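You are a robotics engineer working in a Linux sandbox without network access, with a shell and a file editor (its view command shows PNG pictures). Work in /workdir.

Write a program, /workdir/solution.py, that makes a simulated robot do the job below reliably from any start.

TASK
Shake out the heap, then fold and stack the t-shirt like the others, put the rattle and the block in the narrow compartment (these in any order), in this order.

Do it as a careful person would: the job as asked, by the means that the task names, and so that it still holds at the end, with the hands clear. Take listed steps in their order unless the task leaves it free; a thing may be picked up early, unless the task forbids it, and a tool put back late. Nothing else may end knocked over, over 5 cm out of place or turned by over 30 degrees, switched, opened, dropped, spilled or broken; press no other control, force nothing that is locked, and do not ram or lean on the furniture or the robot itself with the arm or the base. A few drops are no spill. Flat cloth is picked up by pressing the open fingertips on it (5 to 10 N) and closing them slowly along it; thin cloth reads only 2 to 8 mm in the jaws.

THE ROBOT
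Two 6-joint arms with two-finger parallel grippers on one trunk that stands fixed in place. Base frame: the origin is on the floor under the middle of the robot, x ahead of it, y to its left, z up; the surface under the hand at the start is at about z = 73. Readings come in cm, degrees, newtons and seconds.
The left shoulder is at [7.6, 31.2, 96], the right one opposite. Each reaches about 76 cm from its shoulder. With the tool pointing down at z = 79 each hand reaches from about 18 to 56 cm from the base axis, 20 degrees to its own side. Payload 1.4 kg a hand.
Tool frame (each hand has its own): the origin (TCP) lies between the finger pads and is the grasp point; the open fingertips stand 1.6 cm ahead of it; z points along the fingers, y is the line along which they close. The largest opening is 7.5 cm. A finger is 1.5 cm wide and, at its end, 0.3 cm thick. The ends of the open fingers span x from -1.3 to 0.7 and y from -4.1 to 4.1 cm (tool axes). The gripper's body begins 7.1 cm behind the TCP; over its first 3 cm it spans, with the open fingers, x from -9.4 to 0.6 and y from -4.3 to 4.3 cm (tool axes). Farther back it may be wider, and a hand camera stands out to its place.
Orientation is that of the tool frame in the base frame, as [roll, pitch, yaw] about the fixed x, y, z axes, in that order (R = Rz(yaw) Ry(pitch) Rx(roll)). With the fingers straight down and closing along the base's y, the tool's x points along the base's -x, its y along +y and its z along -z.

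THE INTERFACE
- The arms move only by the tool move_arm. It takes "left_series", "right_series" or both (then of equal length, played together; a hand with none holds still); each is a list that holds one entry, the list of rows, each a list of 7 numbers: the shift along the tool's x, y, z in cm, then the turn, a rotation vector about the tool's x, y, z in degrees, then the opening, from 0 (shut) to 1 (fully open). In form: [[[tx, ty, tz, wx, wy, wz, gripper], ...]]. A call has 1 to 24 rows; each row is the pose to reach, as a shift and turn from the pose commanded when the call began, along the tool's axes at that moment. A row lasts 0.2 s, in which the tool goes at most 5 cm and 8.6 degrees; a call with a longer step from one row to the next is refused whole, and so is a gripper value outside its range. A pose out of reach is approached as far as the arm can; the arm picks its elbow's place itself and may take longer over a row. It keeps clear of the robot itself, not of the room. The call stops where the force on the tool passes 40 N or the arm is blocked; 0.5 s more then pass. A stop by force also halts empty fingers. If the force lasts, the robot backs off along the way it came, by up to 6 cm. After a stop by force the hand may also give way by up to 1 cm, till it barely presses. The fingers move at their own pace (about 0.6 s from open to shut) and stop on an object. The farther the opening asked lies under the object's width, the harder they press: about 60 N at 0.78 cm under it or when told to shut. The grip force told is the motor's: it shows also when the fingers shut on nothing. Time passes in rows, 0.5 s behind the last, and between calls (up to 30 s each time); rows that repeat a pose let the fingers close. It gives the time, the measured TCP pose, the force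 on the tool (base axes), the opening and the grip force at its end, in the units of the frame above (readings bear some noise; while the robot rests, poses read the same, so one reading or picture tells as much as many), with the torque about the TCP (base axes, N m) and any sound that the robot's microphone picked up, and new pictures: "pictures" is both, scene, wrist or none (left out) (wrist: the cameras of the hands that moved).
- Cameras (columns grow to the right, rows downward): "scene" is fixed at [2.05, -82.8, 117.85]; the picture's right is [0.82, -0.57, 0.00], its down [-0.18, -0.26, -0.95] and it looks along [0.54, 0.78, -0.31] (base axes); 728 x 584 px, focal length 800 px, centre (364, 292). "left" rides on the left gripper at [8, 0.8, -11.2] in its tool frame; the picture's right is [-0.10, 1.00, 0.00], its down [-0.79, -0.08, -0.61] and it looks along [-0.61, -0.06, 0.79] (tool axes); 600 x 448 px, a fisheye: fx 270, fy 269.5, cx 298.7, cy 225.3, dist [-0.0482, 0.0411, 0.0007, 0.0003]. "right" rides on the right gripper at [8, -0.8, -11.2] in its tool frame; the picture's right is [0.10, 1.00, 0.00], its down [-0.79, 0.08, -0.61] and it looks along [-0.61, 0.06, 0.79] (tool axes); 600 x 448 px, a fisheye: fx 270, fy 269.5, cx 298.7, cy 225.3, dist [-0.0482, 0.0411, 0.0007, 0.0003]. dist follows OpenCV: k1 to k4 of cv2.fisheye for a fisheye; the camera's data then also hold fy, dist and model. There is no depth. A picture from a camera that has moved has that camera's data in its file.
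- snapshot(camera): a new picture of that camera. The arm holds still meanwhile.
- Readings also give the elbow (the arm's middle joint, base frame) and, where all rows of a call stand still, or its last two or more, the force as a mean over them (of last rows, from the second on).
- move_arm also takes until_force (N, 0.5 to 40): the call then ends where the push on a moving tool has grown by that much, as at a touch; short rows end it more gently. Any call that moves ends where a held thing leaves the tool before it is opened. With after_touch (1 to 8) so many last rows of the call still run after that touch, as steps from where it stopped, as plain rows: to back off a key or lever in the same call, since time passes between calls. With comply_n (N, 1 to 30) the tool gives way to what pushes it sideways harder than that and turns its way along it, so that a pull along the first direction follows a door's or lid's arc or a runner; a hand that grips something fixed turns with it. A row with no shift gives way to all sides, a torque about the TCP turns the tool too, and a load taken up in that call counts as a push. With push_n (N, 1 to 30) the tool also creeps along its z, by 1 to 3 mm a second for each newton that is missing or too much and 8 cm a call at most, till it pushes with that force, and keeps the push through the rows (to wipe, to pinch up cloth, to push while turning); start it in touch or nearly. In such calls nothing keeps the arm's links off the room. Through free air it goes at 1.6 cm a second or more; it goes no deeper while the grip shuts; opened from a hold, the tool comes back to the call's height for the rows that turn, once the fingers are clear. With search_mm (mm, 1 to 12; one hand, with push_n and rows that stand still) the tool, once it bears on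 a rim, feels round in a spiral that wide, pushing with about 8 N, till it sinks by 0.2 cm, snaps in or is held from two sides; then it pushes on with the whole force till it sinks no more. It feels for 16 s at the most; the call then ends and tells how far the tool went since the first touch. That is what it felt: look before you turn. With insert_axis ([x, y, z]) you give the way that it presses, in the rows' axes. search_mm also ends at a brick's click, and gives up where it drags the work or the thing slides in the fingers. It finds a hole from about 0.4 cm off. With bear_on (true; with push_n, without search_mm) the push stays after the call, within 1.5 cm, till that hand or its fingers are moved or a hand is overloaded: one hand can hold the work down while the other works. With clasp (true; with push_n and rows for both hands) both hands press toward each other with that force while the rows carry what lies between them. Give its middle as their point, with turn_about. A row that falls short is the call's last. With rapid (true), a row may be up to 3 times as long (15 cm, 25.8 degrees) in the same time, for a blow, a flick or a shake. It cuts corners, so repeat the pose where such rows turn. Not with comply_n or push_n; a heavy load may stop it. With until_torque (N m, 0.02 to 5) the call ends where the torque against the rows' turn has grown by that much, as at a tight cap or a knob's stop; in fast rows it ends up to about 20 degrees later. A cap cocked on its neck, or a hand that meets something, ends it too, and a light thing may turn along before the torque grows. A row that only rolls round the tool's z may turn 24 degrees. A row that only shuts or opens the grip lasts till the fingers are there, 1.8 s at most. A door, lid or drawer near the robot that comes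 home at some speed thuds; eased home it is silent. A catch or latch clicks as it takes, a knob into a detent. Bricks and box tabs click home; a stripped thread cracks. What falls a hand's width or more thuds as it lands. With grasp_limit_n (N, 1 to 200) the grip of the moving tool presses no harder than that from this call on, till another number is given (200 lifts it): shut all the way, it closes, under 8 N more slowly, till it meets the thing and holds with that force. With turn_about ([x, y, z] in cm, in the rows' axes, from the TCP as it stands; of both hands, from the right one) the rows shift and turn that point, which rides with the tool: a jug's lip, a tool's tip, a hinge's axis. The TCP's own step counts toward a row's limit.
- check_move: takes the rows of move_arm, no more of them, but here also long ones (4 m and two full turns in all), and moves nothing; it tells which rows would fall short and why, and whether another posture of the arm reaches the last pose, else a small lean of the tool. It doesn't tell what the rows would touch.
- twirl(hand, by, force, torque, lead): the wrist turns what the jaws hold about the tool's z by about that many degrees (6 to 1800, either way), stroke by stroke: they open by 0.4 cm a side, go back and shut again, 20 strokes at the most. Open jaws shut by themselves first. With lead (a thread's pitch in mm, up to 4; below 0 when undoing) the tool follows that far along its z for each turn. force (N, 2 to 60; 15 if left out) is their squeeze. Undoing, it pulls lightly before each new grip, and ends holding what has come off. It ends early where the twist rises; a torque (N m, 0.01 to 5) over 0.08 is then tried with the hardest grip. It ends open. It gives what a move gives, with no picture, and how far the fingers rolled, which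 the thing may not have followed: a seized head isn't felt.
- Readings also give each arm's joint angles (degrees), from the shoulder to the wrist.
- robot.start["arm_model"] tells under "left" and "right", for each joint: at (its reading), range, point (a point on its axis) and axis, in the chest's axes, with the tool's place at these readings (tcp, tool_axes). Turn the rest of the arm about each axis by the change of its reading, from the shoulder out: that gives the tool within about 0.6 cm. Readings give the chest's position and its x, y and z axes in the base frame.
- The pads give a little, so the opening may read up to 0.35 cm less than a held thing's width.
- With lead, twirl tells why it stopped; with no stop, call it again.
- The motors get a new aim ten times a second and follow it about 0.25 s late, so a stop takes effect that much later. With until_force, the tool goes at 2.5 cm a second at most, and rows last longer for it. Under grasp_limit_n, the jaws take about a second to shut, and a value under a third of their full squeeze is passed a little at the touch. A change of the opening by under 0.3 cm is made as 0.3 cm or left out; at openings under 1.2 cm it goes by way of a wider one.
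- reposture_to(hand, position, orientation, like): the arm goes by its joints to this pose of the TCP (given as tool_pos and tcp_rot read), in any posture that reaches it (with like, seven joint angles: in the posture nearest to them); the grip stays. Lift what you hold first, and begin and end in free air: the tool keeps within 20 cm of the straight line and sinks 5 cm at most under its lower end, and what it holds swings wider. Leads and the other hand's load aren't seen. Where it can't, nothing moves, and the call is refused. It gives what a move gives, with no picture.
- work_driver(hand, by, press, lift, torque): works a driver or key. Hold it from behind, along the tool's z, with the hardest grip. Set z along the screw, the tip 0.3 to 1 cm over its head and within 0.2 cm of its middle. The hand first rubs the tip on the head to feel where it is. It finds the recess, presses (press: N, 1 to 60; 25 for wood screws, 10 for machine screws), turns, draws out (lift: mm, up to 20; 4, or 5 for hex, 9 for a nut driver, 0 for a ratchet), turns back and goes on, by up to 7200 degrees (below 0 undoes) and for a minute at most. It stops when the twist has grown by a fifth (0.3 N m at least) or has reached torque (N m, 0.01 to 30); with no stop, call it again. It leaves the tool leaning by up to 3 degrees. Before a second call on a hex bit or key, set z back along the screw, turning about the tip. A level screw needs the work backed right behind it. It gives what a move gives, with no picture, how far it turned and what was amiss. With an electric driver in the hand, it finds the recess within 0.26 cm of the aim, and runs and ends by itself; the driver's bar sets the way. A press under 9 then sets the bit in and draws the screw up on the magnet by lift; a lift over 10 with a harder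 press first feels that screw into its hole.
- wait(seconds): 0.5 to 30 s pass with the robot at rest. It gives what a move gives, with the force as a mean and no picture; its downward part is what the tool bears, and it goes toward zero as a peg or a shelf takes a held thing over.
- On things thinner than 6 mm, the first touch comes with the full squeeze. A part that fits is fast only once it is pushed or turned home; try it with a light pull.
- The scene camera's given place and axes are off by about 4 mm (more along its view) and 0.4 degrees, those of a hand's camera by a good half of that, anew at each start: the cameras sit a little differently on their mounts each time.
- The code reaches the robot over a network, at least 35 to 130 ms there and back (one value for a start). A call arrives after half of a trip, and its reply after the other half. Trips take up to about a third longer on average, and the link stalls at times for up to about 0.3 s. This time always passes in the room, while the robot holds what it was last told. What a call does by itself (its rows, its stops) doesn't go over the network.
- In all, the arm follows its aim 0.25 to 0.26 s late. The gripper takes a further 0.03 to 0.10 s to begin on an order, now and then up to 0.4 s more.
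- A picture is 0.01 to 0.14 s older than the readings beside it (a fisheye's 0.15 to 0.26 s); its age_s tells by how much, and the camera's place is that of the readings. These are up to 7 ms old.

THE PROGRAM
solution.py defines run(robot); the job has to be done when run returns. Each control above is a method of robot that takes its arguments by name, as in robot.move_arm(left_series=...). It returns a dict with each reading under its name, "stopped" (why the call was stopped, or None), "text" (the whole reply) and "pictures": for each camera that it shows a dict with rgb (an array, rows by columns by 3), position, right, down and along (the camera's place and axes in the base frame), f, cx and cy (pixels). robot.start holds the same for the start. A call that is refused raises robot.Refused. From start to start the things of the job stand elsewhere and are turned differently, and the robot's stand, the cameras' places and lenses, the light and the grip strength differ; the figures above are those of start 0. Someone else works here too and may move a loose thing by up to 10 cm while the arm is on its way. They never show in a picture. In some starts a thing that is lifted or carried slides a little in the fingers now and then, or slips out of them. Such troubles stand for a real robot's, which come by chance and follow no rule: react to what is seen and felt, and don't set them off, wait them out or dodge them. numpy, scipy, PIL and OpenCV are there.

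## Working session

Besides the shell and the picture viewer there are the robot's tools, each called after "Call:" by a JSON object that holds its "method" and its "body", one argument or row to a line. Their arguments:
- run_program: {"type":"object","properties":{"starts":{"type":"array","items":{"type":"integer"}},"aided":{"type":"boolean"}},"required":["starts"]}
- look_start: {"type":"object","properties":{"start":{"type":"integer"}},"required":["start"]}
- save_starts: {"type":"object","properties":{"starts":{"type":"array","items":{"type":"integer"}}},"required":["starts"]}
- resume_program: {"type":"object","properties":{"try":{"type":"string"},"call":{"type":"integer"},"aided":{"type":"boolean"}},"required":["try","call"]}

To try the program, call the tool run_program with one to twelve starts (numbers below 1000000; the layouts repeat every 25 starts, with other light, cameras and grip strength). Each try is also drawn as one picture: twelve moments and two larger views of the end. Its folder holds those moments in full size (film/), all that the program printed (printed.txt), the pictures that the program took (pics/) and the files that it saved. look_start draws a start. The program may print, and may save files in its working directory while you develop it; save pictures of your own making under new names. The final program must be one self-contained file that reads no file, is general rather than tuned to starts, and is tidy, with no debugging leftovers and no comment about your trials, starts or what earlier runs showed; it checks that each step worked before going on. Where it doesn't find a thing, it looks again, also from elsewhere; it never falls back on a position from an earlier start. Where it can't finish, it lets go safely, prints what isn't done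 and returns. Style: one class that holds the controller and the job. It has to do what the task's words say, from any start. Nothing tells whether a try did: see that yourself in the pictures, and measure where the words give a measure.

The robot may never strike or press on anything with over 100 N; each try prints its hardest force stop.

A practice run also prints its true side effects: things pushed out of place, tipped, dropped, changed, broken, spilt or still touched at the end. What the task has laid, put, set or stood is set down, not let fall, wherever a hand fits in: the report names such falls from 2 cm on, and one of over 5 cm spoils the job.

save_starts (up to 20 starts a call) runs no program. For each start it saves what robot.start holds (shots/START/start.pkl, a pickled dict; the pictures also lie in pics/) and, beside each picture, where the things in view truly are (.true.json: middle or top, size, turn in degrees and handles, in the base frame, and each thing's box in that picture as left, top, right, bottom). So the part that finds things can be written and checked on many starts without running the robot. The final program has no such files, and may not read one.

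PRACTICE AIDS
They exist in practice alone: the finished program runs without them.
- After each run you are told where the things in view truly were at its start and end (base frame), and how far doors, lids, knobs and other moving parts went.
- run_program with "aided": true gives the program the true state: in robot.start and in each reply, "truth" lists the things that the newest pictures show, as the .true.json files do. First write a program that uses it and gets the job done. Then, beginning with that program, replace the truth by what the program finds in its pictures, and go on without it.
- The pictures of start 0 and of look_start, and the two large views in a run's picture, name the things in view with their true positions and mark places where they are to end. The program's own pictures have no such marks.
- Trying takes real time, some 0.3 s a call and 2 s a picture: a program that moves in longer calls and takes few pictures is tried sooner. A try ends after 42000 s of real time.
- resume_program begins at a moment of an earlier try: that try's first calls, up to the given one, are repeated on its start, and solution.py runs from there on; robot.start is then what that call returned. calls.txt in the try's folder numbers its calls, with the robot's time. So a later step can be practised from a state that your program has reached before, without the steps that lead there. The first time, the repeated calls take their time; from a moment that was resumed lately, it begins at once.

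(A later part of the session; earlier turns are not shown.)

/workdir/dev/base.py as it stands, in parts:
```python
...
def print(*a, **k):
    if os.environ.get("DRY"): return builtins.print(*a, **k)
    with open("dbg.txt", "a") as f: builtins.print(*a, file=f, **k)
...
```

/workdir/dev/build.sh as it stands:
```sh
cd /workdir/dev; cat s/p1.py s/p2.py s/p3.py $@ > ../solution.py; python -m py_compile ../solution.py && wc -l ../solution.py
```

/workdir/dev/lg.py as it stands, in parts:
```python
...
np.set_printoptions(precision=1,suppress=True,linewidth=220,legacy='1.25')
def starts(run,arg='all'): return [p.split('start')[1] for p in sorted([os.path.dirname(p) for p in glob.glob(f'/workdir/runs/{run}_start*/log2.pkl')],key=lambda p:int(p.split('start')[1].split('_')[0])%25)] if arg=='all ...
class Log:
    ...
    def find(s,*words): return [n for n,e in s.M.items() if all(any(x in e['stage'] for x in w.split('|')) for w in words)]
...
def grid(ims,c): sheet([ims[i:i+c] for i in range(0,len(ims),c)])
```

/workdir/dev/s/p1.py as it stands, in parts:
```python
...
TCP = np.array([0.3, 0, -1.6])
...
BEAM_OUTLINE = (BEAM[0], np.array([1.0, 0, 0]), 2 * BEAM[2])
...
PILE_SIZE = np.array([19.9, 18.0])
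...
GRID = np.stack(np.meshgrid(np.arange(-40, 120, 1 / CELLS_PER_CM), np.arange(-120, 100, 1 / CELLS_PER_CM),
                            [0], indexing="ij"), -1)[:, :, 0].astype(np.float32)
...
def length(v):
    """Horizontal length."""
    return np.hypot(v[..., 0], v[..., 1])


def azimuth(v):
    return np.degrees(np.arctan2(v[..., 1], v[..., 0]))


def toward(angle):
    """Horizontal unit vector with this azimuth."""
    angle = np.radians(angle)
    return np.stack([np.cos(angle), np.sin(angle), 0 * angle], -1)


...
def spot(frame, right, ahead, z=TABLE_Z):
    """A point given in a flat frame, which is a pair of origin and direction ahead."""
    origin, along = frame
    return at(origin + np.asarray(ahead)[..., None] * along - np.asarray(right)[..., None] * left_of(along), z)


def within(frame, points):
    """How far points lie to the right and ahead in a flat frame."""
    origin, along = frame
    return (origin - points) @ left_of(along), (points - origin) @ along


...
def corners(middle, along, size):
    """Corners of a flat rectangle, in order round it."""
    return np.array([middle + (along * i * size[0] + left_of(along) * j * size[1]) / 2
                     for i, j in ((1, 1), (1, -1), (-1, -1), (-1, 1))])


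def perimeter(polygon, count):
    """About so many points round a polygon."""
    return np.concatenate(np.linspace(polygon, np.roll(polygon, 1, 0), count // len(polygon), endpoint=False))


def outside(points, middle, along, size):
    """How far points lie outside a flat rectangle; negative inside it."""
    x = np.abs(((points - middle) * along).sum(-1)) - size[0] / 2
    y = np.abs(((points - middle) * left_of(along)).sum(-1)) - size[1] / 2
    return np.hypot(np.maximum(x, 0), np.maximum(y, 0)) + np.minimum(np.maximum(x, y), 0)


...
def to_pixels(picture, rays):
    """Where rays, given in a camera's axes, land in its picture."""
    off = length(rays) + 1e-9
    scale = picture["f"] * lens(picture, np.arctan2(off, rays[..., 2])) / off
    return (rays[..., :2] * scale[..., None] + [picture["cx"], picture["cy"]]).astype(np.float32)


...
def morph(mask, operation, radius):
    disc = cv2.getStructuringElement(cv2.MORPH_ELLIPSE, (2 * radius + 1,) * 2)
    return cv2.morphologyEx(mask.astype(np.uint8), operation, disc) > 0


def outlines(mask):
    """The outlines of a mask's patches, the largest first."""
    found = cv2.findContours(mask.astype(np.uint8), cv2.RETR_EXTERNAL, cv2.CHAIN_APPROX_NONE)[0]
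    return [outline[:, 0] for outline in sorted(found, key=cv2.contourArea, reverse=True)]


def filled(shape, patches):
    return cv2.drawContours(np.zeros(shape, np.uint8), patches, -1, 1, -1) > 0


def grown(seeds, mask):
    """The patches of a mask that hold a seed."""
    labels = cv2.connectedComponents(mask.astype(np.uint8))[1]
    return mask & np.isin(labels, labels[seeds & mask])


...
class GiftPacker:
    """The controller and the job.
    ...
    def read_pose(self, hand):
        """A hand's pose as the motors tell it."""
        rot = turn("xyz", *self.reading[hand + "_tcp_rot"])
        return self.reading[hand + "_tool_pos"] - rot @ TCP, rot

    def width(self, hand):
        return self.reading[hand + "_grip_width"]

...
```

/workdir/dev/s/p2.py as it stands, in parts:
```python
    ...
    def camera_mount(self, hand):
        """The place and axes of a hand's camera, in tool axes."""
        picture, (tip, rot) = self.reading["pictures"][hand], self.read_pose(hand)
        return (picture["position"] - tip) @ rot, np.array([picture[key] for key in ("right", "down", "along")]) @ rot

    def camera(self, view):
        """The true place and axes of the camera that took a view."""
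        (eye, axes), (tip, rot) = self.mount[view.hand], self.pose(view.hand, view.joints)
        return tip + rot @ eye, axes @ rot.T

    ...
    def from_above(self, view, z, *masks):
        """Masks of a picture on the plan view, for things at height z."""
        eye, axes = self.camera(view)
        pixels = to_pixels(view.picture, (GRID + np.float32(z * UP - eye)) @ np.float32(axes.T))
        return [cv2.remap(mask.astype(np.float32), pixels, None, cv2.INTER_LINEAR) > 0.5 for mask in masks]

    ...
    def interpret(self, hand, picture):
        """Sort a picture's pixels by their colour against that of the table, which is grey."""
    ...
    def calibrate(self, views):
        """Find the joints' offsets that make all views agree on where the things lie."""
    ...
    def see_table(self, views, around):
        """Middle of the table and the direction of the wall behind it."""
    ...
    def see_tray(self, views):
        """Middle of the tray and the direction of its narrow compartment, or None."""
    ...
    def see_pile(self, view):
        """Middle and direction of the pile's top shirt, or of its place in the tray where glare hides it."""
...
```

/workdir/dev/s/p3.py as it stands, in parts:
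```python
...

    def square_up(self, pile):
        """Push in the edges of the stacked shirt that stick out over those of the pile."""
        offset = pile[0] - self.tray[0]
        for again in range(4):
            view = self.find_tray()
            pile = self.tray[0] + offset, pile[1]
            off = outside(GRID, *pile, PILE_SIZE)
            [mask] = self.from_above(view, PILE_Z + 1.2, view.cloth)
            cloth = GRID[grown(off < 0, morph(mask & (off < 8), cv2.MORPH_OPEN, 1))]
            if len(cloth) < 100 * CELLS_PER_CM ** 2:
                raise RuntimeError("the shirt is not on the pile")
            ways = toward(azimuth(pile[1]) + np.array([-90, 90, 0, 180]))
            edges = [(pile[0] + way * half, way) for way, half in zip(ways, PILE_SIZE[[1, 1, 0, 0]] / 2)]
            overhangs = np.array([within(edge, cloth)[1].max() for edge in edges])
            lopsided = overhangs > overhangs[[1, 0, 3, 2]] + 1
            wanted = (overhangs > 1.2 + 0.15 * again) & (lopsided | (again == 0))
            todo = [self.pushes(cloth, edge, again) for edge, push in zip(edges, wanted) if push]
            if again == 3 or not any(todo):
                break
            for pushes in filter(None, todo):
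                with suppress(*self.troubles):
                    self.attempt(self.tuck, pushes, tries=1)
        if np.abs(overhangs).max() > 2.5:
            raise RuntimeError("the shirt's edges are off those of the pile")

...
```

```bash
cd /workdir/dev; cat > judge.py <<'E'
"""judge.py RUN [starts]: measure the final tray from a run's own pictures (no log needed)"""
from lg import *
import json
run=sys.argv[1];S=sys.argv[2].split(',') if len(sys.argv)>2 else sorted((p.split('start')[1] for p in glob.glob(f'/workdir/runs/{run}_start*')),key=int)
START=Log('034','160').E[0]['r'];ims=[]
for s in S:
    D=f'/workdir/runs/{run}_start{s}/pics/';g=GiftPacker(SimpleNamespace(start=START,Refused=KeyError))
    F=sorted(f for f in os.listdir(D) if f.endswith('.json') and 'scene' not in f and not f.startswith('000'))
    def view(f):
        p={k:np.array(v) if isinstance(v,list) else v for k,v in json.load(open(D+f)).items()};p['rgb']=cv2.imread(D+f[:-4]+'png')[...,::-1].copy();h=f[4:-5]
        eye,A=g.mount[h];rot=Rotation.from_matrix(np.array([p['right'],p['down'],p['along']]).T@A).as_matrix();tip=p['position']-rot@eye
        g.reading=dict(START,**{h+'_tool_pos':tip+rot@TCP,h+'_tcp_rot':Rotation.from_matrix(rot).as_euler('xyz',degrees=True),h+'_grip_width':0.0})
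        v=g.interpret(h,p);v.name=f[:-5];return v
    G=[]
    for f in F:
        p=np.array(json.load(open(D+f))['position']);h=f[4:-5];last=next((x for x in G[::-1] if x[0]==h),None)
        if last and np.linalg.norm(last[1]-p)<.3 and int(f[:3])-int(last[2][-1][:3])==1: last[2].append(f)
        else: G.append((h,p,[f]))
    best=lambda x:min(map(view,x[2]),key=lambda v:v.glare)
    V=[best(x) for x in G[:6]];heap=g.calibrate(V)['heap'];g.table=g.see_table(V,heap);V+=[best(x) for x in G[6:9]];g.calibrate(V);g.table=g.see_table(V,heap)
    home=g.see_tray([V[6]]) or g.see_tray(V);g.tray=home;p0=g.see_pile(V[6]);off=within(home,p0[0]);da=azimuth(p0[1])-azimuth(home[1])
    R=[x for x in G if x[0]=='right'];row=[];txt=[]
    def measure(v):
        t=g.see_tray([v]);t=t[0],t[1]*np.sign(t[1]@home[1]);fr=(spot(t,*off),toward(azimuth(t[1])+da))
        b=outside(GRID,*fr,PILE_SIZE);m=grown(b<0,morph(g.from_above(v,79.0,v.cloth)[0]&(b<8),cv2.MORPH_OPEN,1));c=GRID[filled(m.shape,outlines(m)[:1])];x,y=within(fr,c)
        ys=np.arange(y.min()+1,y.max()-1,.5);xs=np.arange(x.min()+1,x.max()-1,.5)
        P=[[-x[abs(y-k)<.3].min() for k in ys],[x[abs(y-k)<.3].max() for k in ys],[-y[abs(x-k)<.3].min() for k in xs]]
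        eye,ax=g.camera(v);W=310;u=(np.arange(W)-W/2)*42/W;c0=(spot(fr,0,4),fr[1])
        im=cv2.remap(v.picture['rgb'],to_pixels(v.picture,(spot(c0,u[None],-u[:,None],79)-eye)@ax.T),None,cv2.INTER_CUBIC).astype(float);im=np.clip(im*140/max(30,np.median(im)),0,255).astype(np.uint8)
        cv2.polylines(im,[np.int32([(W/2+a*W/42,W/2-b*W/42) for a,b in zip(*within(c0,corners(*fr,PILE_SIZE)))])],True,(255,255,0),1);cv2.putText(im,f'{s}:{v.name[:3]}',(2,14),0,.5,(255,0,0),1)
        return im,f"size {np.ptp(x):.1f}x{np.ptp(y):.1f} edges {np.array([-x.min()-9,x.max()-9,-y.min()-9.95,y.max()-9.95])} out {max(max(p)-np.median(p) for p in P):.1f} slant {np.degrees(np.arctan2(length(eye-fr[0]),eye[2]-79)):.0f}"
    end=best(R[-1]);near=next(v for v in map(best,R[-2::-1]) if g.camera(v)[0][2]>100)
    for v in (near,end):
        try: im,t=measure(v);ims.append(im);txt.append(t)
        except Exception as e: ims.append(np.zeros((310,310,3),np.uint8));txt.append(repr(e)[:40])
    print(s,' | '.join(txt),flush=True)
grid(ims,6)
E
python - <<'E'
from lg import *
for s in ('160','165','171'):
    g=Log('034',s).g;print([(np.round(m[0],2).tolist(),np.round(m[1][2],3).tolist()) for m in g.mount.values()])
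E
python judge.py 034 160,161,170
```

```text
[([8.13, 0.75, -12.86], [-0.609, -0.061, 0.791]), ([8.19, -0.81, -12.78], [-0.609, 0.059, 0.791])]
[([8.18, 0.84, -12.87], [-0.608, -0.06, 0.792]), ([8.21, -0.71, -12.78], [-0.608, 0.061, 0.792])]
[([8.37, 0.71, -12.88], [-0.61, -0.06, 0.79]), ([8.31, -0.81, -12.76], [-0.611, 0.058, 0.79])]
160 size 19.7x21.8 edges [1.5 0.2 1.5 0.4] out 1.5 slant 4 | size 20.4x21.3 edges [ 1.8  0.5  1.7 -0.3] out 1.9 slant 24
161 size 19.4x19.0 edges [ 0.8  0.6  0.3 -1.2] out 1.3 slant 4 | size 19.5x19.1 edges [ 0.7  0.8  0.4 -1.2] out 1.5 slant 4
170 size 19.4x22.3 edges [0.4 1.  2.  0.4] out 1.1 slant 5 | size 19.4x22.3 edges [0.4 1.  2.  0.4] out 1.0 slant 6
```

View /tmp/v.png

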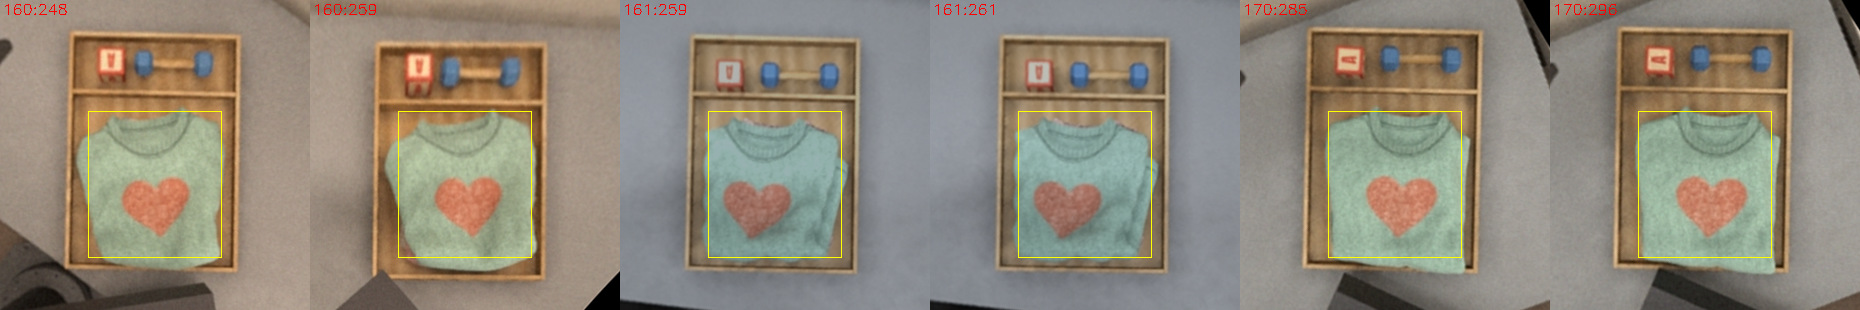

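```bash
cd /workdir/dev; cat > t64.py <<'E'
from lg import *
for a in sys.argv[1:]:
    run,s=a.split(':');L=Log(run,s);n0=L.find('look','square_up')[-1];last=None;print(a)
    for n in range(n0,len(L.M)+1):
        T=L.M[n]['r'].get('truth') or [];gr=[t for t in T if 'green' in t['name']];tr=[t for t in T if 'tray' in t['name']]
        if not gr or not tr: continue
        fr=(np.array(tr[0]['centre']),toward(tr[0]['yaw']+90));c=np.round(np.array(within(fr,np.array(gr[0]['corners']))).T,1)
        if last is None or np.abs(c-last).max()>.25:
            print('  ',n,'/'.join(L.M[n]['stage'][-3:]),c.ravel(),gr[0]['top_z'],'beam',outside(perimeter(np.array(gr[0]['corners']),80),*BEAM_OUTLINE).min().round(1),tr[0]['centre'],tr[0]['yaw']);last=c
E
python t64.py 034:170 033:145 034:163 033:138 032:135
```

```text
034:170
   159 find_tray/view_of/look [ -7.4 -14.7   9.3 -15.3  10.6   1.5  -8.2   3.3] 82.1 beam 3.0 [35.6, -39.8, 74.3] -102.0
   241 bring_tray/slide_tray/jaws [ -7.7 -14.5   9.2 -15.4  10.6   1.5  -8.1   3.5] 82.0 beam 2.8 [35.4, -40.1, 74.3] -102.0
   242 return_tray/bring_tray/slide_tray [  9.2 -15.4  10.7   1.6  -8.1   3.5  -7.6 -14.4] 82.0 beam 1.8 [17.9, -61.1, 74.3] -156.0
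   253 return_tray/bring_tray/slide_tray [  9.4 -15.4  10.    2.3  -8.2   3.3  -7.5 -14.6] 82.0 beam 0.6 [17.1, -60.1, 74.3] -158.0
   254 bring_tray/slide_tray/settle [  9.3 -15.3  10.7   1.6  -8.1   3.4  -7.5 -14.6] 82.0 beam 0.3 [17.1, -59.8, 74.3] -158.0
033:145
   145 find_tray/view_of/look [ -7.8 -14.3   9.3 -14.7   9.2   3.6  -7.8   4.1] 81.5 beam 3.3 [35.6, -38.5, 74.3] -102.0
   196 return_tray/bring_tray/slide_tray [  9.3 -14.6   9.2   3.7  -7.9   4.   -7.7 -14.4] 81.5 beam 2.1 [18.5, -60.9, 74.3] -157.0
034:163
   136 find_tray/view_of/look [ -6.7 -13.8   8.4 -13.6   8.4   3.6  -9.6   3.1] 80.9 beam 7.3 [38.1, -37.9, 74.3] -100.0
   184 bring_tray/slide_tray/jaws [ -6.6 -13.8   8.5 -13.3   8.3   3.8  -9.7   3.1] 80.9 beam 7.2 [37.9, -38.1, 74.3] -101.0
   185 return_tray/bring_tray/slide_tray [ -6.7 -13.8   8.5 -13.5   8.6   3.7  -9.5   3.1] 80.9 beam 2.0 [28.9, -52.9, 74.3] -130.0
033:138
   170 find_tray/view_of/look [ -5.7 -14.6   8.3 -14.9   6.7   4.9  -7.4   3.2] 82.3 beam 4.6 [36.5, -39.6, 74.3] -100.0
   219 return_tray/bring_tray/slide_tray [ -5.4 -14.7   8.5 -14.8   6.7   5.1  -7.4   3.1] 82.3 beam 0.5 [28.4, -52.8, 74.3] -130.0
032:135
   163 find_tray/view_of/look [ -7.4 -13.2   7.6 -14.6   9.9   2.   -8.1   2.4] 82.3 beam 5.8 [37.2, -40.8, 74.3] -100.0
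```

```bash
cd /workdir/dev; bash build.sh; rm -rf s035; cp -r s s035; grep -nE "truth|pickle|open\(|log2|start [0-9]|layout|TODO|debug" ../solution.py; grep -n "print(" ../solution.py; md5sum ../solution.py
```

```text
1681 ../solution.py
1638:                print(f"Trouble in {step.__name__.replace('_', ' ')}: {trouble}.")
1661:            print("Not done: keeping the shirt clear of the robot (the tray's place lies under its beam).")
1668:            print(f"Not done: the whole job ({trouble}).")
1676:                print(f"Not done: {what} ({trouble}).")
fbc3e84031be1265f0b950ed2a4fd5a0  ../solution.py
```

Call:
{"method": "run_program", "body": {
  "starts": [400,401,402,403,404,405,406,407,408,409,410,411]
}}

```text
start 400: the program ran to its end; ended at 418 s after 227 calls; force stops 0; side effects: none; picture: runs/035_start400/film.png
truly, at the start (base frame, cm): green baby t-shirt middle [44.4, 3.1, 75.3], its own corners (two of the hem, then the upper outer ends) [[35.4, 2.1, 73.2], [41.7, -4.5, 74.5], [49.0, -6.2, 74.1], [41.9, 13.6, 73.1]], the middle of its top edge [54.7, -1.3, 74.5], 24% lying open; rattle middle [42.5, 17.4, 74.6], turned -37.0 degrees; narrow compartment top [62.3, -28.6, 73.6], turned -84.0 degrees; block middle [57.9, 27.3, 74.9], turned 166.0 degrees; folded baby t-shirt middle [44.7, -30.8, 76.6], turned -83.0 degrees; folded baby t-shirt middle [45.2, -29.9, 74.6], turned -86.0 degrees; wooden gift tray middle [49.5, -29.9, 74.3], turned -84.0 degrees
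truly, at the end (base frame, cm): green baby t-shirt middle [42.5, -30.6, 79.1], its own corners (two of the hem, then the upper outer ends) [[48.5, -27.0, 78.7], [48.2, -28.9, 78.6], [47.4, -28.1, 78.8], [41.3, -23.4, 78.6]], the middle of its top edge [52.7, -30.6, 77.8], 29% lying open; rattle middle [61.2, -32.7, 75.2], turned -86.0 degrees; narrow compartment top [61.6, -28.9, 73.6], turned -86.0 degrees; block middle [60.4, -23.0, 75.5], turned 94.0 degrees; folded baby t-shirt middle [44.0, -30.7, 76.6], turned -84.0 degrees
truly, parts that move: light switch rocker turns from -7 (shut) to 7 (open) degrees: -7 at the start, -7 to -7 on the way, -7 at the end

start 401: the program ran to its end; ended at 407 s after 226 calls; force stops 0; side effects: none; picture: runs/035_start401/film.png
truly, at the start (base frame, cm): green baby t-shirt middle [53.4, -0.4, 75.3], its own corners (two of the hem, then the upper outer ends) [[45.0, -3.9, 73.2], [52.9, -8.5, 74.5], [60.4, -8.2, 74.1], [48.2, 9.0, 73.1]], the middle of its top edge [64.5, -1.9, 74.5], 24% lying open; rattle middle [51.9, 24.1, 74.6], turned 118.0 degrees; narrow compartment top [67.8, -37.7, 73.6], turned -106.0 degrees; block middle [43.0, 34.8, 74.9], turned -144.0 degrees; folded baby t-shirt middle [50.7, -33.1, 76.6], turned -105.0 degrees; folded baby t-shirt middle [51.1, -32.8, 74.6], turned -108.0 degrees; wooden gift tray middle [55.4, -34.1, 74.3], turned -106.0 degrees
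truly, at the end (base frame, cm): green baby t-shirt middle [50.0, -33.2, 79.1], its own corners (two of the hem, then the upper outer ends) [[57.0, -26.0, 77.7], [53.7, -36.2, 78.5], [55.3, -31.0, 79.8], [54.0, -33.9, 78.1]], the middle of its top edge [59.9, -35.6, 77.5], 27% lying open; rattle middle [66.5, -42.6, 75.2], turned -105.0 degrees; narrow compartment top [67.2, -38.1, 73.6], turned -105.0 degrees; block middle [68.9, -32.9, 75.5], turned 135.0 degrees; folded baby t-shirt middle [50.0, -33.7, 76.6], turned -104.0 degrees; folded baby t-shirt middle [50.4, -33.4, 74.6], turned -107.0 degrees; wooden gift tray middle [54.8, -34.7, 74.3], turned -105.0 degrees
truly, parts that move: light switch rocker turns from -7 (shut) to 7 (open) degrees: -7 at the start, -7 to -7 on the way, -7 at the end

start 402: the program ran to its end; ended at 404 s after 220 calls; force stops 0; side effects: none; picture: runs/035_start402/film.png
truly, at the start (base frame, cm): green baby t-shirt middle [39.7, -12.9, 75.3], its own corners (two of the hem, then the upper outer ends) [[30.6, -12.1, 73.2], [35.5, -19.8, 74.5], [42.3, -23.0, 74.1], [39.4, -2.2, 73.1]], the middle of its top edge [48.9, -19.4, 74.5], 24% lying open; rattle middle [43.2, 22.1, 74.6], turned -107.0 degrees; narrow compartment top [50.3, -52.3, 73.6], turned -85.0 degrees; block middle [32.3, 22.9, 74.9], turned 173.0 degrees; folded baby t-shirt middle [32.7, -54.1, 76.6], turned -84.0 degrees
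truly, at the end (base frame, cm): green baby t-shirt middle [31.0, -53.4, 79.1], its own corners (two of the hem, then the upper outer ends) [[37.4, -52.6, 78.1], [35.9, -56.1, 78.4], [36.8, -49.4, 79.3], [34.1, -54.2, 78.1]], the middle of its top edge [41.2, -53.3, 77.8], 27% lying open; rattle middle [50.2, -56.2, 75.2], turned -87.0 degrees; narrow compartment top [50.8, -52.1, 73.6], turned -86.0 degrees; block middle [49.0, -46.0, 75.5], turned 94.0 degrees; folded baby t-shirt middle [33.1, -53.6, 76.6], turned -85.0 degrees
truly, parts that move: light switch rocker turns from -7 (shut) to 7 (open) degrees: -7 at the start, -7 to -7 on the way, -7 at the end

start 403: the program ran to its end; ended at 474 s after 242 calls; force stops 0; side effects: none; picture: runs/035_start403/film.png
truly, at the start (base frame, cm): green baby t-shirt middle [30.7, -10.5, 75.3], its own corners (two of the hem, then the upper outer ends) [[21.6, -10.7, 73.2], [27.3, -17.8, 74.5], [34.4, -20.2, 74.1], [29.3, 0.1, 73.1]], the middle of its top edge [40.6, -15.9, 74.5], 24% lying open; rattle middle [40.9, 24.5, 74.6], turned 109.0 degrees; narrow compartment top [55.1, -43.7, 73.6], turned -85.0 degrees; block middle [29.3, 21.2, 74.9], turned 170.0 degrees; folded baby t-shirt middle [37.4, -45.6, 76.6], turned -84.0 degrees; folded baby t-shirt middle [37.9, -44.8, 74.6], turned -86.0 degrees; wooden gift tray middle [42.2, -44.8, 74.3], turned -85.0 degrees
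truly, at the end (base frame, cm): green baby t-shirt middle [35.4, -46.1, 79.2], its own corners (two of the hem, then the upper outer ends) [[40.0, -46.9, 79.1], [41.8, -53.7, 79.0], [37.1, -41.5, 79.9], [37.8, -46.4, 78.8]], the middle of its top edge [45.2, -46.5, 78.2], 25% lying open; rattle middle [54.5, -48.7, 75.2], turned 94.0 degrees; narrow compartment top [54.4, -43.8, 73.6], turned -86.0 degrees; block middle [54.4, -38.4, 75.5], turned 93.0 degrees; folded baby t-shirt middle [36.7, -45.1, 76.6], turned -85.0 degrees; folded baby t-shirt middle [37.2, -44.7, 74.6], turned -88.0 degrees; wooden gift tray middle [41.5, -44.6, 74.3], turned -86.0 degrees
truly, parts that move: light switch rocker turns from -7 (shut) to 7 (open) degrees: -7 at the start, -7 to -7 on the way, -7 at the end; door lever turns from 0 (shut) to 40 (open) degrees: -0 at the start, -0 to -0 on the way, -0 at the end
Trouble in spread: the shirt did not fall open.

start 404: the program ran to its end; ended at 404 s after 206 calls; force stops 0; side effects: none; picture: runs/035_start404/film.png
truly, at the start (base frame, cm): green baby t-shirt middle [35.3, -29.7, 75.3], its own corners (two of the hem, then the upper outer ends) [[26.6, -27.1, 73.2], [29.8, -35.7, 74.5], [35.8, -40.1, 74.1], [37.2, -19.2, 73.1]], the middle of its top edge [43.0, -38.0, 74.5], 24% lying open; rattle middle [70.5, -25.7, 74.6], turned -153.0 degrees; narrow compartment top [28.4, -63.4, 73.6], turned -127.0 degrees; block middle [71.0, 4.5, 74.9], turned -92.0 degrees; folded baby t-shirt middle [14.0, -53.0, 76.6], turned -126.0 degrees; folded baby t-shirt middle [15.0, -52.7, 74.6], turned -128.0 degrees; wooden gift tray middle [18.1, -55.6, 74.3], turned -127.0 degrees
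truly, at the end (base frame, cm): green baby t-shirt middle [12.7, -56.1, 79.1], its own corners (two of the hem, then the upper outer ends) [[20.0, -55.0, 78.4], [17.5, -60.6, 78.5], [18.4, -57.6, 79.5], [15.5, -57.0, 78.6]], the middle of its top edge [22.1, -58.9, 77.8], 29% lying open; rattle middle [30.7, -64.3, 75.2], turned 75.0 degrees; narrow compartment top [31.2, -60.6, 73.6], turned -105.0 degrees; block middle [33.1, -54.3, 75.5], turned 166.0 degrees; folded baby t-shirt middle [13.8, -55.8, 76.6], turned -101.0 degrees; folded baby t-shirt middle [14.4, -56.1, 74.6], turned -106.0 degrees; wooden gift tray middle [18.8, -57.3, 74.3], turned -105.0 degrees
truly, parts that move: light switch rocker turns from -7 (shut) to 7 (open) degrees: -7 at the start, -7 to -7 on the way, -7 at the end

start 405: the program ran to its end; ended at 436 s after 232 calls; force stops 0; side effects: none; picture: runs/035_start405/film.png
truly, at the start (base frame, cm): green baby t-shirt middle [48.0, -10.4, 75.3], its own corners (two of the hem, then the upper outer ends) [[39.3, -12.9, 73.2], [46.6, -18.3, 74.5], [54.1, -18.8, 74.1], [43.9, -0.5, 73.1]], the middle of its top edge [58.9, -13.1, 74.5], 24% lying open; rattle middle [55.7, 19.2, 74.6], turned -28.0 degrees; narrow compartment top [65.6, -50.8, 73.6], turned -101.0 degrees; block middle [40.2, 23.2, 74.9], turned 59.0 degrees; folded baby t-shirt middle [48.1, -47.8, 76.6], turned -100.0 degrees; folded baby t-shirt middle [48.6, -47.4, 74.6], turned -102.0 degrees; wooden gift tray middle [53.0, -48.3, 74.3], turned -101.0 degrees
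truly, at the end (base frame, cm): green baby t-shirt middle [47.7, -46.0, 78.9], its own corners (two of the hem, then the upper outer ends) [[56.1, -45.9, 79.4], [52.7, -52.1, 78.5], [54.6, -43.2, 79.6], [48.6, -48.3, 78.6]], the middle of its top edge [57.1, -48.4, 77.8], 29% lying open; rattle middle [64.7, -52.4, 75.2], turned 79.0 degrees; narrow compartment top [65.1, -49.5, 73.6], turned -102.0 degrees; block middle [66.8, -42.7, 75.5], turned 4.0 degrees
truly, parts that move: light switch rocker turns from -7 (shut) to 7 (open) degrees: -7 at the start, -7 to -7 on the way, -7 at the end

start 406: the program ran to its end; ended at 447 s after 238 calls; force stops 0; side effects: baby tee is still touched; picture: runs/035_start406/film.png
truly, at the start (base frame, cm): green baby t-shirt middle [41.0, -31.5, 75.3], its own corners (two of the hem, then the upper outer ends) [[33.8, -25.9, 73.2], [33.7, -35.0, 74.5], [37.7, -41.3, 74.1], [46.6, -22.3, 73.1]], the middle of its top edge [45.2, -41.9, 74.5], 24% lying open; rattle middle [58.0, 2.8, 74.6], turned -12.0 degrees; narrow compartment top [24.0, -61.8, 73.6], turned -144.0 degrees; block middle [43.2, -11.3, 74.9], turned -13.0 degrees; folded baby t-shirt middle [13.3, -47.6, 76.6], turned -143.0 degrees; folded baby t-shirt middle [13.9, -47.7, 74.6], turned -145.0 degrees; wooden gift tray middle [16.5, -51.3, 74.3], turned -144.0 degrees
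truly, at the end (base frame, cm): green baby t-shirt middle [14.7, -50.9, 79.2], its own corners (two of the hem, then the upper outer ends) [[22.9, -47.5, 77.8], [14.7, -50.9, 78.5], [19.5, -53.5, 79.2], [15.3, -55.5, 78.3]], the middle of its top edge [21.0, -59.8, 77.2], 29% lying open; rattle middle [22.3, -67.8, 75.2], turned -145.0 degrees; narrow compartment top [25.6, -65.8, 73.6], turned -145.0 degrees; block middle [30.6, -61.5, 75.5], turned -54.0 degrees; folded baby t-shirt middle [15.1, -51.4, 76.6], turned -144.0 degrees; folded baby t-shirt middle [15.7, -51.5, 74.6], turned -146.0 degrees; wooden gift tray middle [18.2, -55.2, 74.3], turned -145.0 degrees
truly, parts that move: light switch rocker turns from -7 (shut) to 7 (open) degrees: -7 at the start, -7 to -7 on the way, -7 at the end
Trouble in make room: a move was stopped: stopped in row 1 (left hand): the held thing left the tool; the commanded pose is now the measured one.
Not done: keeping the shirt clear of the robot (the tray's place lies under its beam).

start 407: the program ran to its end; ended at 417 s after 227 calls; force stops 0; side effects: none; picture: runs/035_start407/film.png
truly, at the start (base frame, cm): green baby t-shirt middle [41.3, -3.2, 75.3], its own corners (two of the hem, then the upper outer ends) [[32.3, -4.2, 73.2], [38.6, -10.8, 74.5], [45.9, -12.5, 74.1], [38.9, 7.3, 73.1]], the middle of its top edge [51.6, -7.6, 74.4], 24% lying open; rattle middle [31.7, 32.6, 74.6], turned 120.0 degrees; narrow compartment top [61.7, -35.4, 73.6], turned -92.0 degrees; block middle [43.2, 16.3, 74.9], turned -137.0 degrees; folded baby t-shirt middle [44.0, -35.3, 76.6], turned -91.0 degrees; folded baby t-shirt middle [44.6, -34.7, 74.6], turned -93.0 degrees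; wooden gift tray middle [48.9, -35.0, 74.3], turned -92.0 degrees
truly, at the end (base frame, cm): green baby t-shirt middle [43.2, -33.8, 79.0], its own corners (two of the hem, then the upper outer ends) [[49.9, -33.9, 78.5], [47.9, -35.6, 79.3], [50.2, -29.3, 79.9], [45.6, -35.8, 79.1]], the middle of its top edge [52.1, -34.5, 77.8], 26% lying open; rattle middle [60.8, -38.2, 75.2], turned -93.0 degrees; narrow compartment top [61.1, -34.6, 73.6], turned -93.0 degrees; block middle [61.2, -28.2, 75.5], turned -168.0 degrees; folded baby t-shirt middle [43.4, -34.0, 76.6], turned -92.0 degrees
truly, parts that move: light switch rocker turns from -7 (shut) to 7 (open) degrees: -7 at the start, -7 to -7 on the way, -7 at the end

start 408: the program ran to its end; ended at 424 s after 213 calls; force stops 0; side effects: none; picture: runs/035_start408/film.png
truly, at the start (base frame, cm): green baby t-shirt middle [33.4, -42.1, 75.3], its own corners (two of the hem, then the upper outer ends) [[24.5, -40.2, 73.2], [28.4, -48.4, 74.5], [34.8, -52.4, 74.1], [34.4, -31.4, 73.1]], the middle of its top edge [41.8, -49.6, 74.5], 24% lying open; rattle middle [57.6, -0.3, 74.6], turned 117.0 degrees; narrow compartment top [23.4, -70.6, 73.6], turned -144.0 degrees; block middle [55.5, -15.6, 74.9], turned 109.0 degrees; folded baby t-shirt middle [12.6, -56.5, 76.6], turned -143.0 degrees; folded baby t-shirt middle [13.2, -56.6, 74.6], turned -145.0 degrees; wooden gift tray middle [15.8, -60.2, 74.3], turned -144.0 degrees
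truly, at the end (base frame, cm): green baby t-shirt middle [13.6, -57.6, 79.1], its own corners (two of the hem, then the upper outer ends) [[17.7, -64.1, 78.7], [14.9, -62.4, 78.2], [18.2, -60.4, 79.5], [15.2, -55.2, 78.6]], the middle of its top edge [19.1, -65.5, 78.6], 28% lying open; rattle middle [19.4, -75.2, 75.2], turned -151.0 degrees; narrow compartment top [22.6, -73.7, 73.6], turned -151.0 degrees; block middle [27.3, -70.1, 75.5], turned 28.0 degrees; folded baby t-shirt middle [13.6, -58.4, 76.6], turned -150.0 degrees
truly, parts that move: light switch rocker turns from -7 (shut) to 7 (open) degrees: -7 at the start, -7 to -7 on the way, -7 at the end

start 409: the program ran to its end; ended at 437 s after 225 calls; force stops 0; side effects: baby tee is still touched; picture: runs/035_start409/film.png
truly, at the start (base frame, cm): green baby t-shirt middle [49.6, -5.7, 75.3], its own corners (two of the hem, then the upper outer ends) [[43.4, 1.0, 73.2], [41.9, -8.0, 74.5], [44.8, -14.9, 74.1], [56.6, 2.4, 73.1]], the middle of its top edge [52.1, -16.7, 74.5], 24% lying open; rattle middle [67.6, 14.9, 74.6], turned -97.0 degrees; narrow compartment top [30.0, -47.1, 73.6], turned -138.0 degrees; block middle [51.2, 21.8, 74.9], turned 148.0 degrees; folded baby t-shirt middle [18.0, -34.1, 76.6], turned -137.0 degrees; folded baby t-shirt middle [18.7, -34.1, 74.6], turned -140.0 degrees; wooden gift tray middle [21.5, -37.5, 74.3], turned -138.0 degrees
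truly, at the end (base frame, cm): green baby t-shirt middle [21.2, -35.6, 79.0], its own corners (two of the hem, then the upper outer ends) [[25.2, -41.1, 78.6], [18.1, -42.9, 78.1], [23.6, -38.5, 78.1], [24.6, -33.1, 78.7]], the middle of its top edge [23.8, -45.6, 77.0], 28% lying open; rattle middle [23.9, -52.9, 75.2], turned 21.0 degrees; narrow compartment top [27.9, -51.4, 73.6], turned -159.0 degrees; block middle [32.9, -49.2, 75.5], turned 36.0 degrees; folded baby t-shirt middle [21.1, -34.6, 76.6], turned -158.0 degrees; folded baby t-shirt middle [21.5, -34.9, 74.6], turned -160.0 degrees; wooden gift tray middle [23.3, -39.3, 74.3], turned -159.0 degrees
truly, parts that move: light switch rocker turns from -7 (shut) to 7 (open) degrees: -7 at the start, -7 to -7 on the way, -7 at the end
Not done: keeping the shirt clear of the robot (the tray's place lies under its beam).

start 410: the program ran to its end; ended at 435 s after 213 calls; force stops 0; side effects: none; picture: runs/035_start410/film.png
truly, at the start (base frame, cm): green baby t-shirt middle [42.3, -37.8, 75.3], its own corners (two of the hem, then the upper outer ends) [[34.8, -32.6, 73.2], [35.3, -41.8, 74.5], [39.6, -47.9, 74.1], [47.4, -28.3, 73.1]], the middle of its top edge [47.1, -48.0, 74.5], 24% lying open; rattle middle [62.8, -11.0, 74.6], turned -171.0 degrees; narrow compartment top [31.7, -71.7, 73.6], turned -131.0 degrees; block middle [44.6, -7.8, 74.9], turned 160.0 degrees; folded baby t-shirt middle [18.0, -60.4, 76.6], turned -130.0 degrees; folded baby t-shirt middle [18.9, -60.3, 74.6], turned -132.0 degrees; wooden gift tray middle [21.9, -63.3, 74.3], turned -131.0 degrees
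truly, at the end (base frame, cm): green baby t-shirt middle [17.6, -58.9, 79.1], its own corners (two of the hem, then the upper outer ends) [[27.5, -60.4, 79.7], [20.3, -61.9, 78.6], [22.7, -60.8, 78.6], [22.2, -54.1, 78.4]], the middle of its top edge [24.5, -64.7, 78.4], 27% lying open; rattle middle [29.7, -73.6, 75.2], turned 50.0 degrees; narrow compartment top [32.1, -71.3, 73.6], turned -131.0 degrees; block middle [35.5, -66.2, 75.5], turned 48.0 degrees; folded baby t-shirt middle [18.4, -59.7, 76.6], turned -128.0 degrees; folded baby t-shirt middle [19.3, -59.8, 74.6], turned -132.0 degrees
truly, parts that move: light switch rocker turns from -7 (shut) to 7 (open) degrees: -7 at the start, -7 to -7 on the way, -7 at the end

start 411: the program ran to its end; ended at 391 s after 213 calls; force stops 0; side effects: none; picture: runs/035_start411/film.png
truly, at the start (base frame, cm): green baby t-shirt middle [39.4, 13.1, 75.3], its own corners (two of the hem, then the upper outer ends) [[31.3, 9.0, 73.2], [39.6, 5.1, 74.5], [47.0, 6.0, 74.1], [33.4, 22.1, 73.1]], the middle of its top edge [50.6, 12.6, 74.5], 24% lying open; rattle middle [31.0, 39.5, 74.6], turned -40.0 degrees; narrow compartment top [58.3, -25.9, 73.6], turned -84.0 degrees; block middle [54.8, 29.7, 74.9], turned 136.0 degrees; folded baby t-shirt middle [40.7, -28.1, 76.6], turned -83.0 degrees; folded baby t-shirt middle [41.2, -27.2, 74.6], turned -86.0 degrees; wooden gift tray middle [45.5, -27.2, 74.3], turned -84.0 degrees
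truly, at the end (base frame, cm): green baby t-shirt middle [40.0, -26.8, 79.2], its own corners (two of the hem, then the upper outer ends) [[47.1, -27.3, 79.3], [45.4, -27.9, 79.1], [44.8, -20.5, 79.9], [39.0, -24.1, 78.6]], the middle of its top edge [48.7, -27.0, 78.4], 24% lying open; rattle middle [58.3, -29.5, 75.2], turned 96.0 degrees; narrow compartment top [58.3, -25.9, 73.6], turned -84.0 degrees; block middle [57.3, -19.4, 75.5], turned 111.0 degrees; folded baby t-shirt middle [40.7, -28.1, 76.6], turned -83.0 degrees
truly, parts that move: light switch rocker turns from -7 (shut) to 7 (open) degrees: -7 at the start, -7 to -7 on the way, -7 at the end
```

```bash
cd /workdir/dev; md5sum ../solution.py; timeout 560 python judge.py 035
```

```text
fbc3e84031be1265f0b950ed2a4fd5a0  ../solution.py
400 size 18.7x20.4 edges [-0.2  0.8  0.5 -0. ] out 0.6 slant 4 | size 18.6x20.4 edges [-0.2  0.9  0.3  0.1] out 0.6 slant 3
401 size 17.6x19.9 edges [ 0.2 -0.6 -0.6  0.6] out 1.0 slant 4 | size 17.6x20.1 edges [ 0.2 -0.6 -0.7  0.9] out 1.0 slant 3
402 size 17.9x20.1 edges [-0.2  0.   0.8 -0.6] out 1.3 slant 3 | size 18.1x19.9 edges [-0.2  0.3  1.  -1. ] out 1.1 slant 23Traceback (most recent call last):
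  File "/workdir/dev/judge.py", line 20, in <module>
    V=[best(x) for x in G[:6]];heap=g.calibrate(V)['heap'];g.table=g.see_table(V,heap);V+=[best(x) for x in G[6:9]];g.calibrate(V);g.table=g.see_table(V,heap)
                                    ~~~~~~~~~~~~~~^^^^^^^^
KeyError: 'heap'
```

View /tmp/v.png

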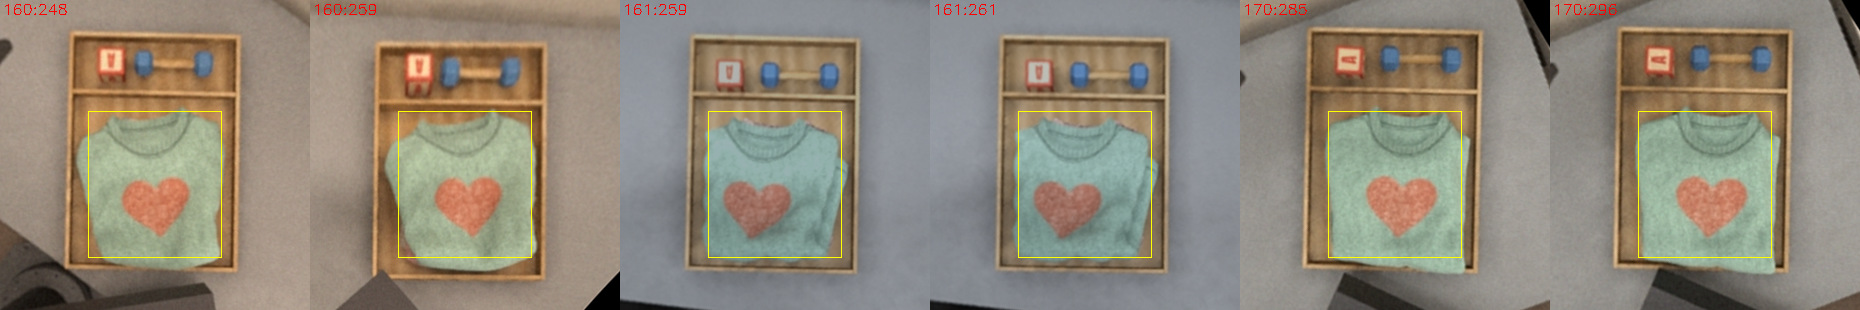

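```bash
cd /workdir; md5sum solution.py; cat dev/judge.py; ls runs | tail -15; ls runs/035_start403 runs/035_start403/pics | head -60; cat runs/035_start403/printed.txt
```

```text
fbc3e84031be1265f0b950ed2a4fd5a0  solution.py
"""judge.py RUN [starts]: measure the final tray from a run's own pictures (no log needed)"""
from lg import *
import json
run=sys.argv[1];S=sys.argv[2].split(',') if len(sys.argv)>2 else sorted((p.split('start')[1] for p in glob.glob(f'/workdir/runs/{run}_start*')),key=int)
START=Log('034','160').E[0]['r'];ims=[]
for s in S:
    D=f'/workdir/runs/{run}_start{s}/pics/';g=GiftPacker(SimpleNamespace(start=START,Refused=KeyError))
    F=sorted(f for f in os.listdir(D) if f.endswith('.json') and 'scene' not in f and not f.startswith('000'))
    def view(f):
        p={k:np.array(v) if isinstance(v,list) else v for k,v in json.load(open(D+f)).items()};p['rgb']=cv2.imread(D+f[:-4]+'png')[...,::-1].copy();h=f[4:-5]
        eye,A=g.mount[h];rot=Rotation.from_matrix(np.array([p['right'],p['down'],p['along']]).T@A).as_matrix();tip=p['position']-rot@eye
        g.reading=dict(START,**{h+'_tool_pos':tip+rot@TCP,h+'_tcp_rot':Rotation.from_matrix(rot).as_euler('xyz',degrees=True),h+'_grip_width':0.0})
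        v=g.interpret(h,p);v.name=f[:-5];return v
    G=[]
    for f in F:
        p=np.array(json.load(open(D+f))['position']);h=f[4:-5];last=next((x for x in G[::-1] if x[0]==h),None)
        if last and np.linalg.norm(last[1]-p)<.3 and int(f[:3])-int(last[2][-1][:3])==1: last[2].append(f)
        else: G.append((h,p,[f]))
    best=lambda x:min(map(view,x[2]),key=lambda v:v.glare)
    V=[best(x) for x in G[:6]];heap=g.calibrate(V)['heap'];g.table=g.see_table(V,heap);V+=[best(x) for x in G[6:9]];g.calibrate(V);g.table=g.see_table(V,heap)
    home=g.see_tray([V[6]]) or g.see_tray(V);g.tray=home;p0=g.see_pile(V[6]);off=within(home,p0[0]);da=azimuth(p0[1])-azimuth(home[1])
    R=[x for x in G if x[0]=='right'];row=[];txt=[]
    def measure(v):
        t=g.see_tray([v]);t=t[0],t[1]*np.sign(t[1]@home[1]);fr=(spot(t,*off),toward(azimuth(t[1])+da))
        b=outside(GRID,*fr,PILE_SIZE);m=grown(b<0,morph(g.from_above(v,79.0,v.cloth)[0]&(b<8),cv2.MORPH_OPEN,1));c=GRID[filled(m.shape,outlines(m)[:1])];x,y=within(fr,c)
        ys=np.arange(y.min()+1,y.max()-1,.5);xs=np.arange(x.min()+1,x.max()-1,.5)
        P=[[-x[abs(y-k)<.3].min() for k in ys],[x[abs(y-k)<.3].max() for k in ys],[-y[abs(x-k)<.3].min() for k in xs]]
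        eye,ax=g.camera(v);W=310;u=(np.arange(W)-W/2)*42/W;c0=(spot(fr,0,4),fr[1])
        im=cv2.remap(v.picture['rgb'],to_pixels(v.picture,(spot(c0,u[None],-u[:,None],79)-eye)@ax.T),None,cv2.INTER_CUBIC).astype(float);im=np.clip(im*140/max(30,np.median(im)),0,255).astype(np.uint8)
        cv2.polylines(im,[np.int32([(W/2+a*W/42,W/2-b*W/42) for a,b in zip(*within(c0,corners(*fr,PILE_SIZE)))])],True,(255,255,0),1);cv2.putText(im,f'{s}:{v.name[:3]}',(2,14),0,.5,(255,0,0),1)
        return im,f"size {np.ptp(x):.1f}x{np.ptp(y):.1f} edges {np.array([-x.min()-9,x.max()-9,-y.min()-9.95,y.max()-9.95])} out {max(max(p)-np.median(p) for p in P):.1f} slant {np.degrees(np.arctan2(length(eye-fr[0]),eye[2]-79)):.0f}"
    end=best(R[-1]);near=next(v for v in map(best,R[-2::-1]) if g.camera(v)[0][2]>100)
    for v in (near,end):
        try: im,t=measure(v);ims.append(im);txt.append(t)
        except Exception as e: ims.append(np.zeros((310,310,3),np.uint8));txt.append(repr(e)[:40])
    print(s,' | '.join(txt),flush=True)
grid(ims,6)
034_start170
034_start171
034_start173
035_start400
035_start401
035_start402
035_start403
035_start404
035_start405
035_start406
035_start407
035_start408
035_start409
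035_start410
035_start411
runs/035_start403:
calls.txt
film
film.png
pics
printed.txt
solution.py

runs/035_start403/pics:
000_left.json
000_left.png
000_right.json
000_right.png
000_scene.json
000_scene.png
002_left.json
002_left.png
002_right.json
002_right.png
005_left.json
005_left.png
005_right.json
005_right.png
007_left.json
007_left.png
007_right.json
007_right.png
010_left.json
010_left.png
010_right.json
010_right.png
012_left.json
012_left.png
012_right.json
012_right.png
015_left.json
015_left.png
015_right.json
015_right.png
018_right.json
018_right.png
020_right.json
020_right.png
023_left.json
023_left.png
026_right.json
026_right.png
047_left.json
047_left.png
068_right.json
068_right.png
083_left.json
083_left.png
088_left.json
088_left.png
102_left.json
102_left.png
117_right.json
117_right.png
120_left.json
Trouble in spread: the shirt did not fall open.
```

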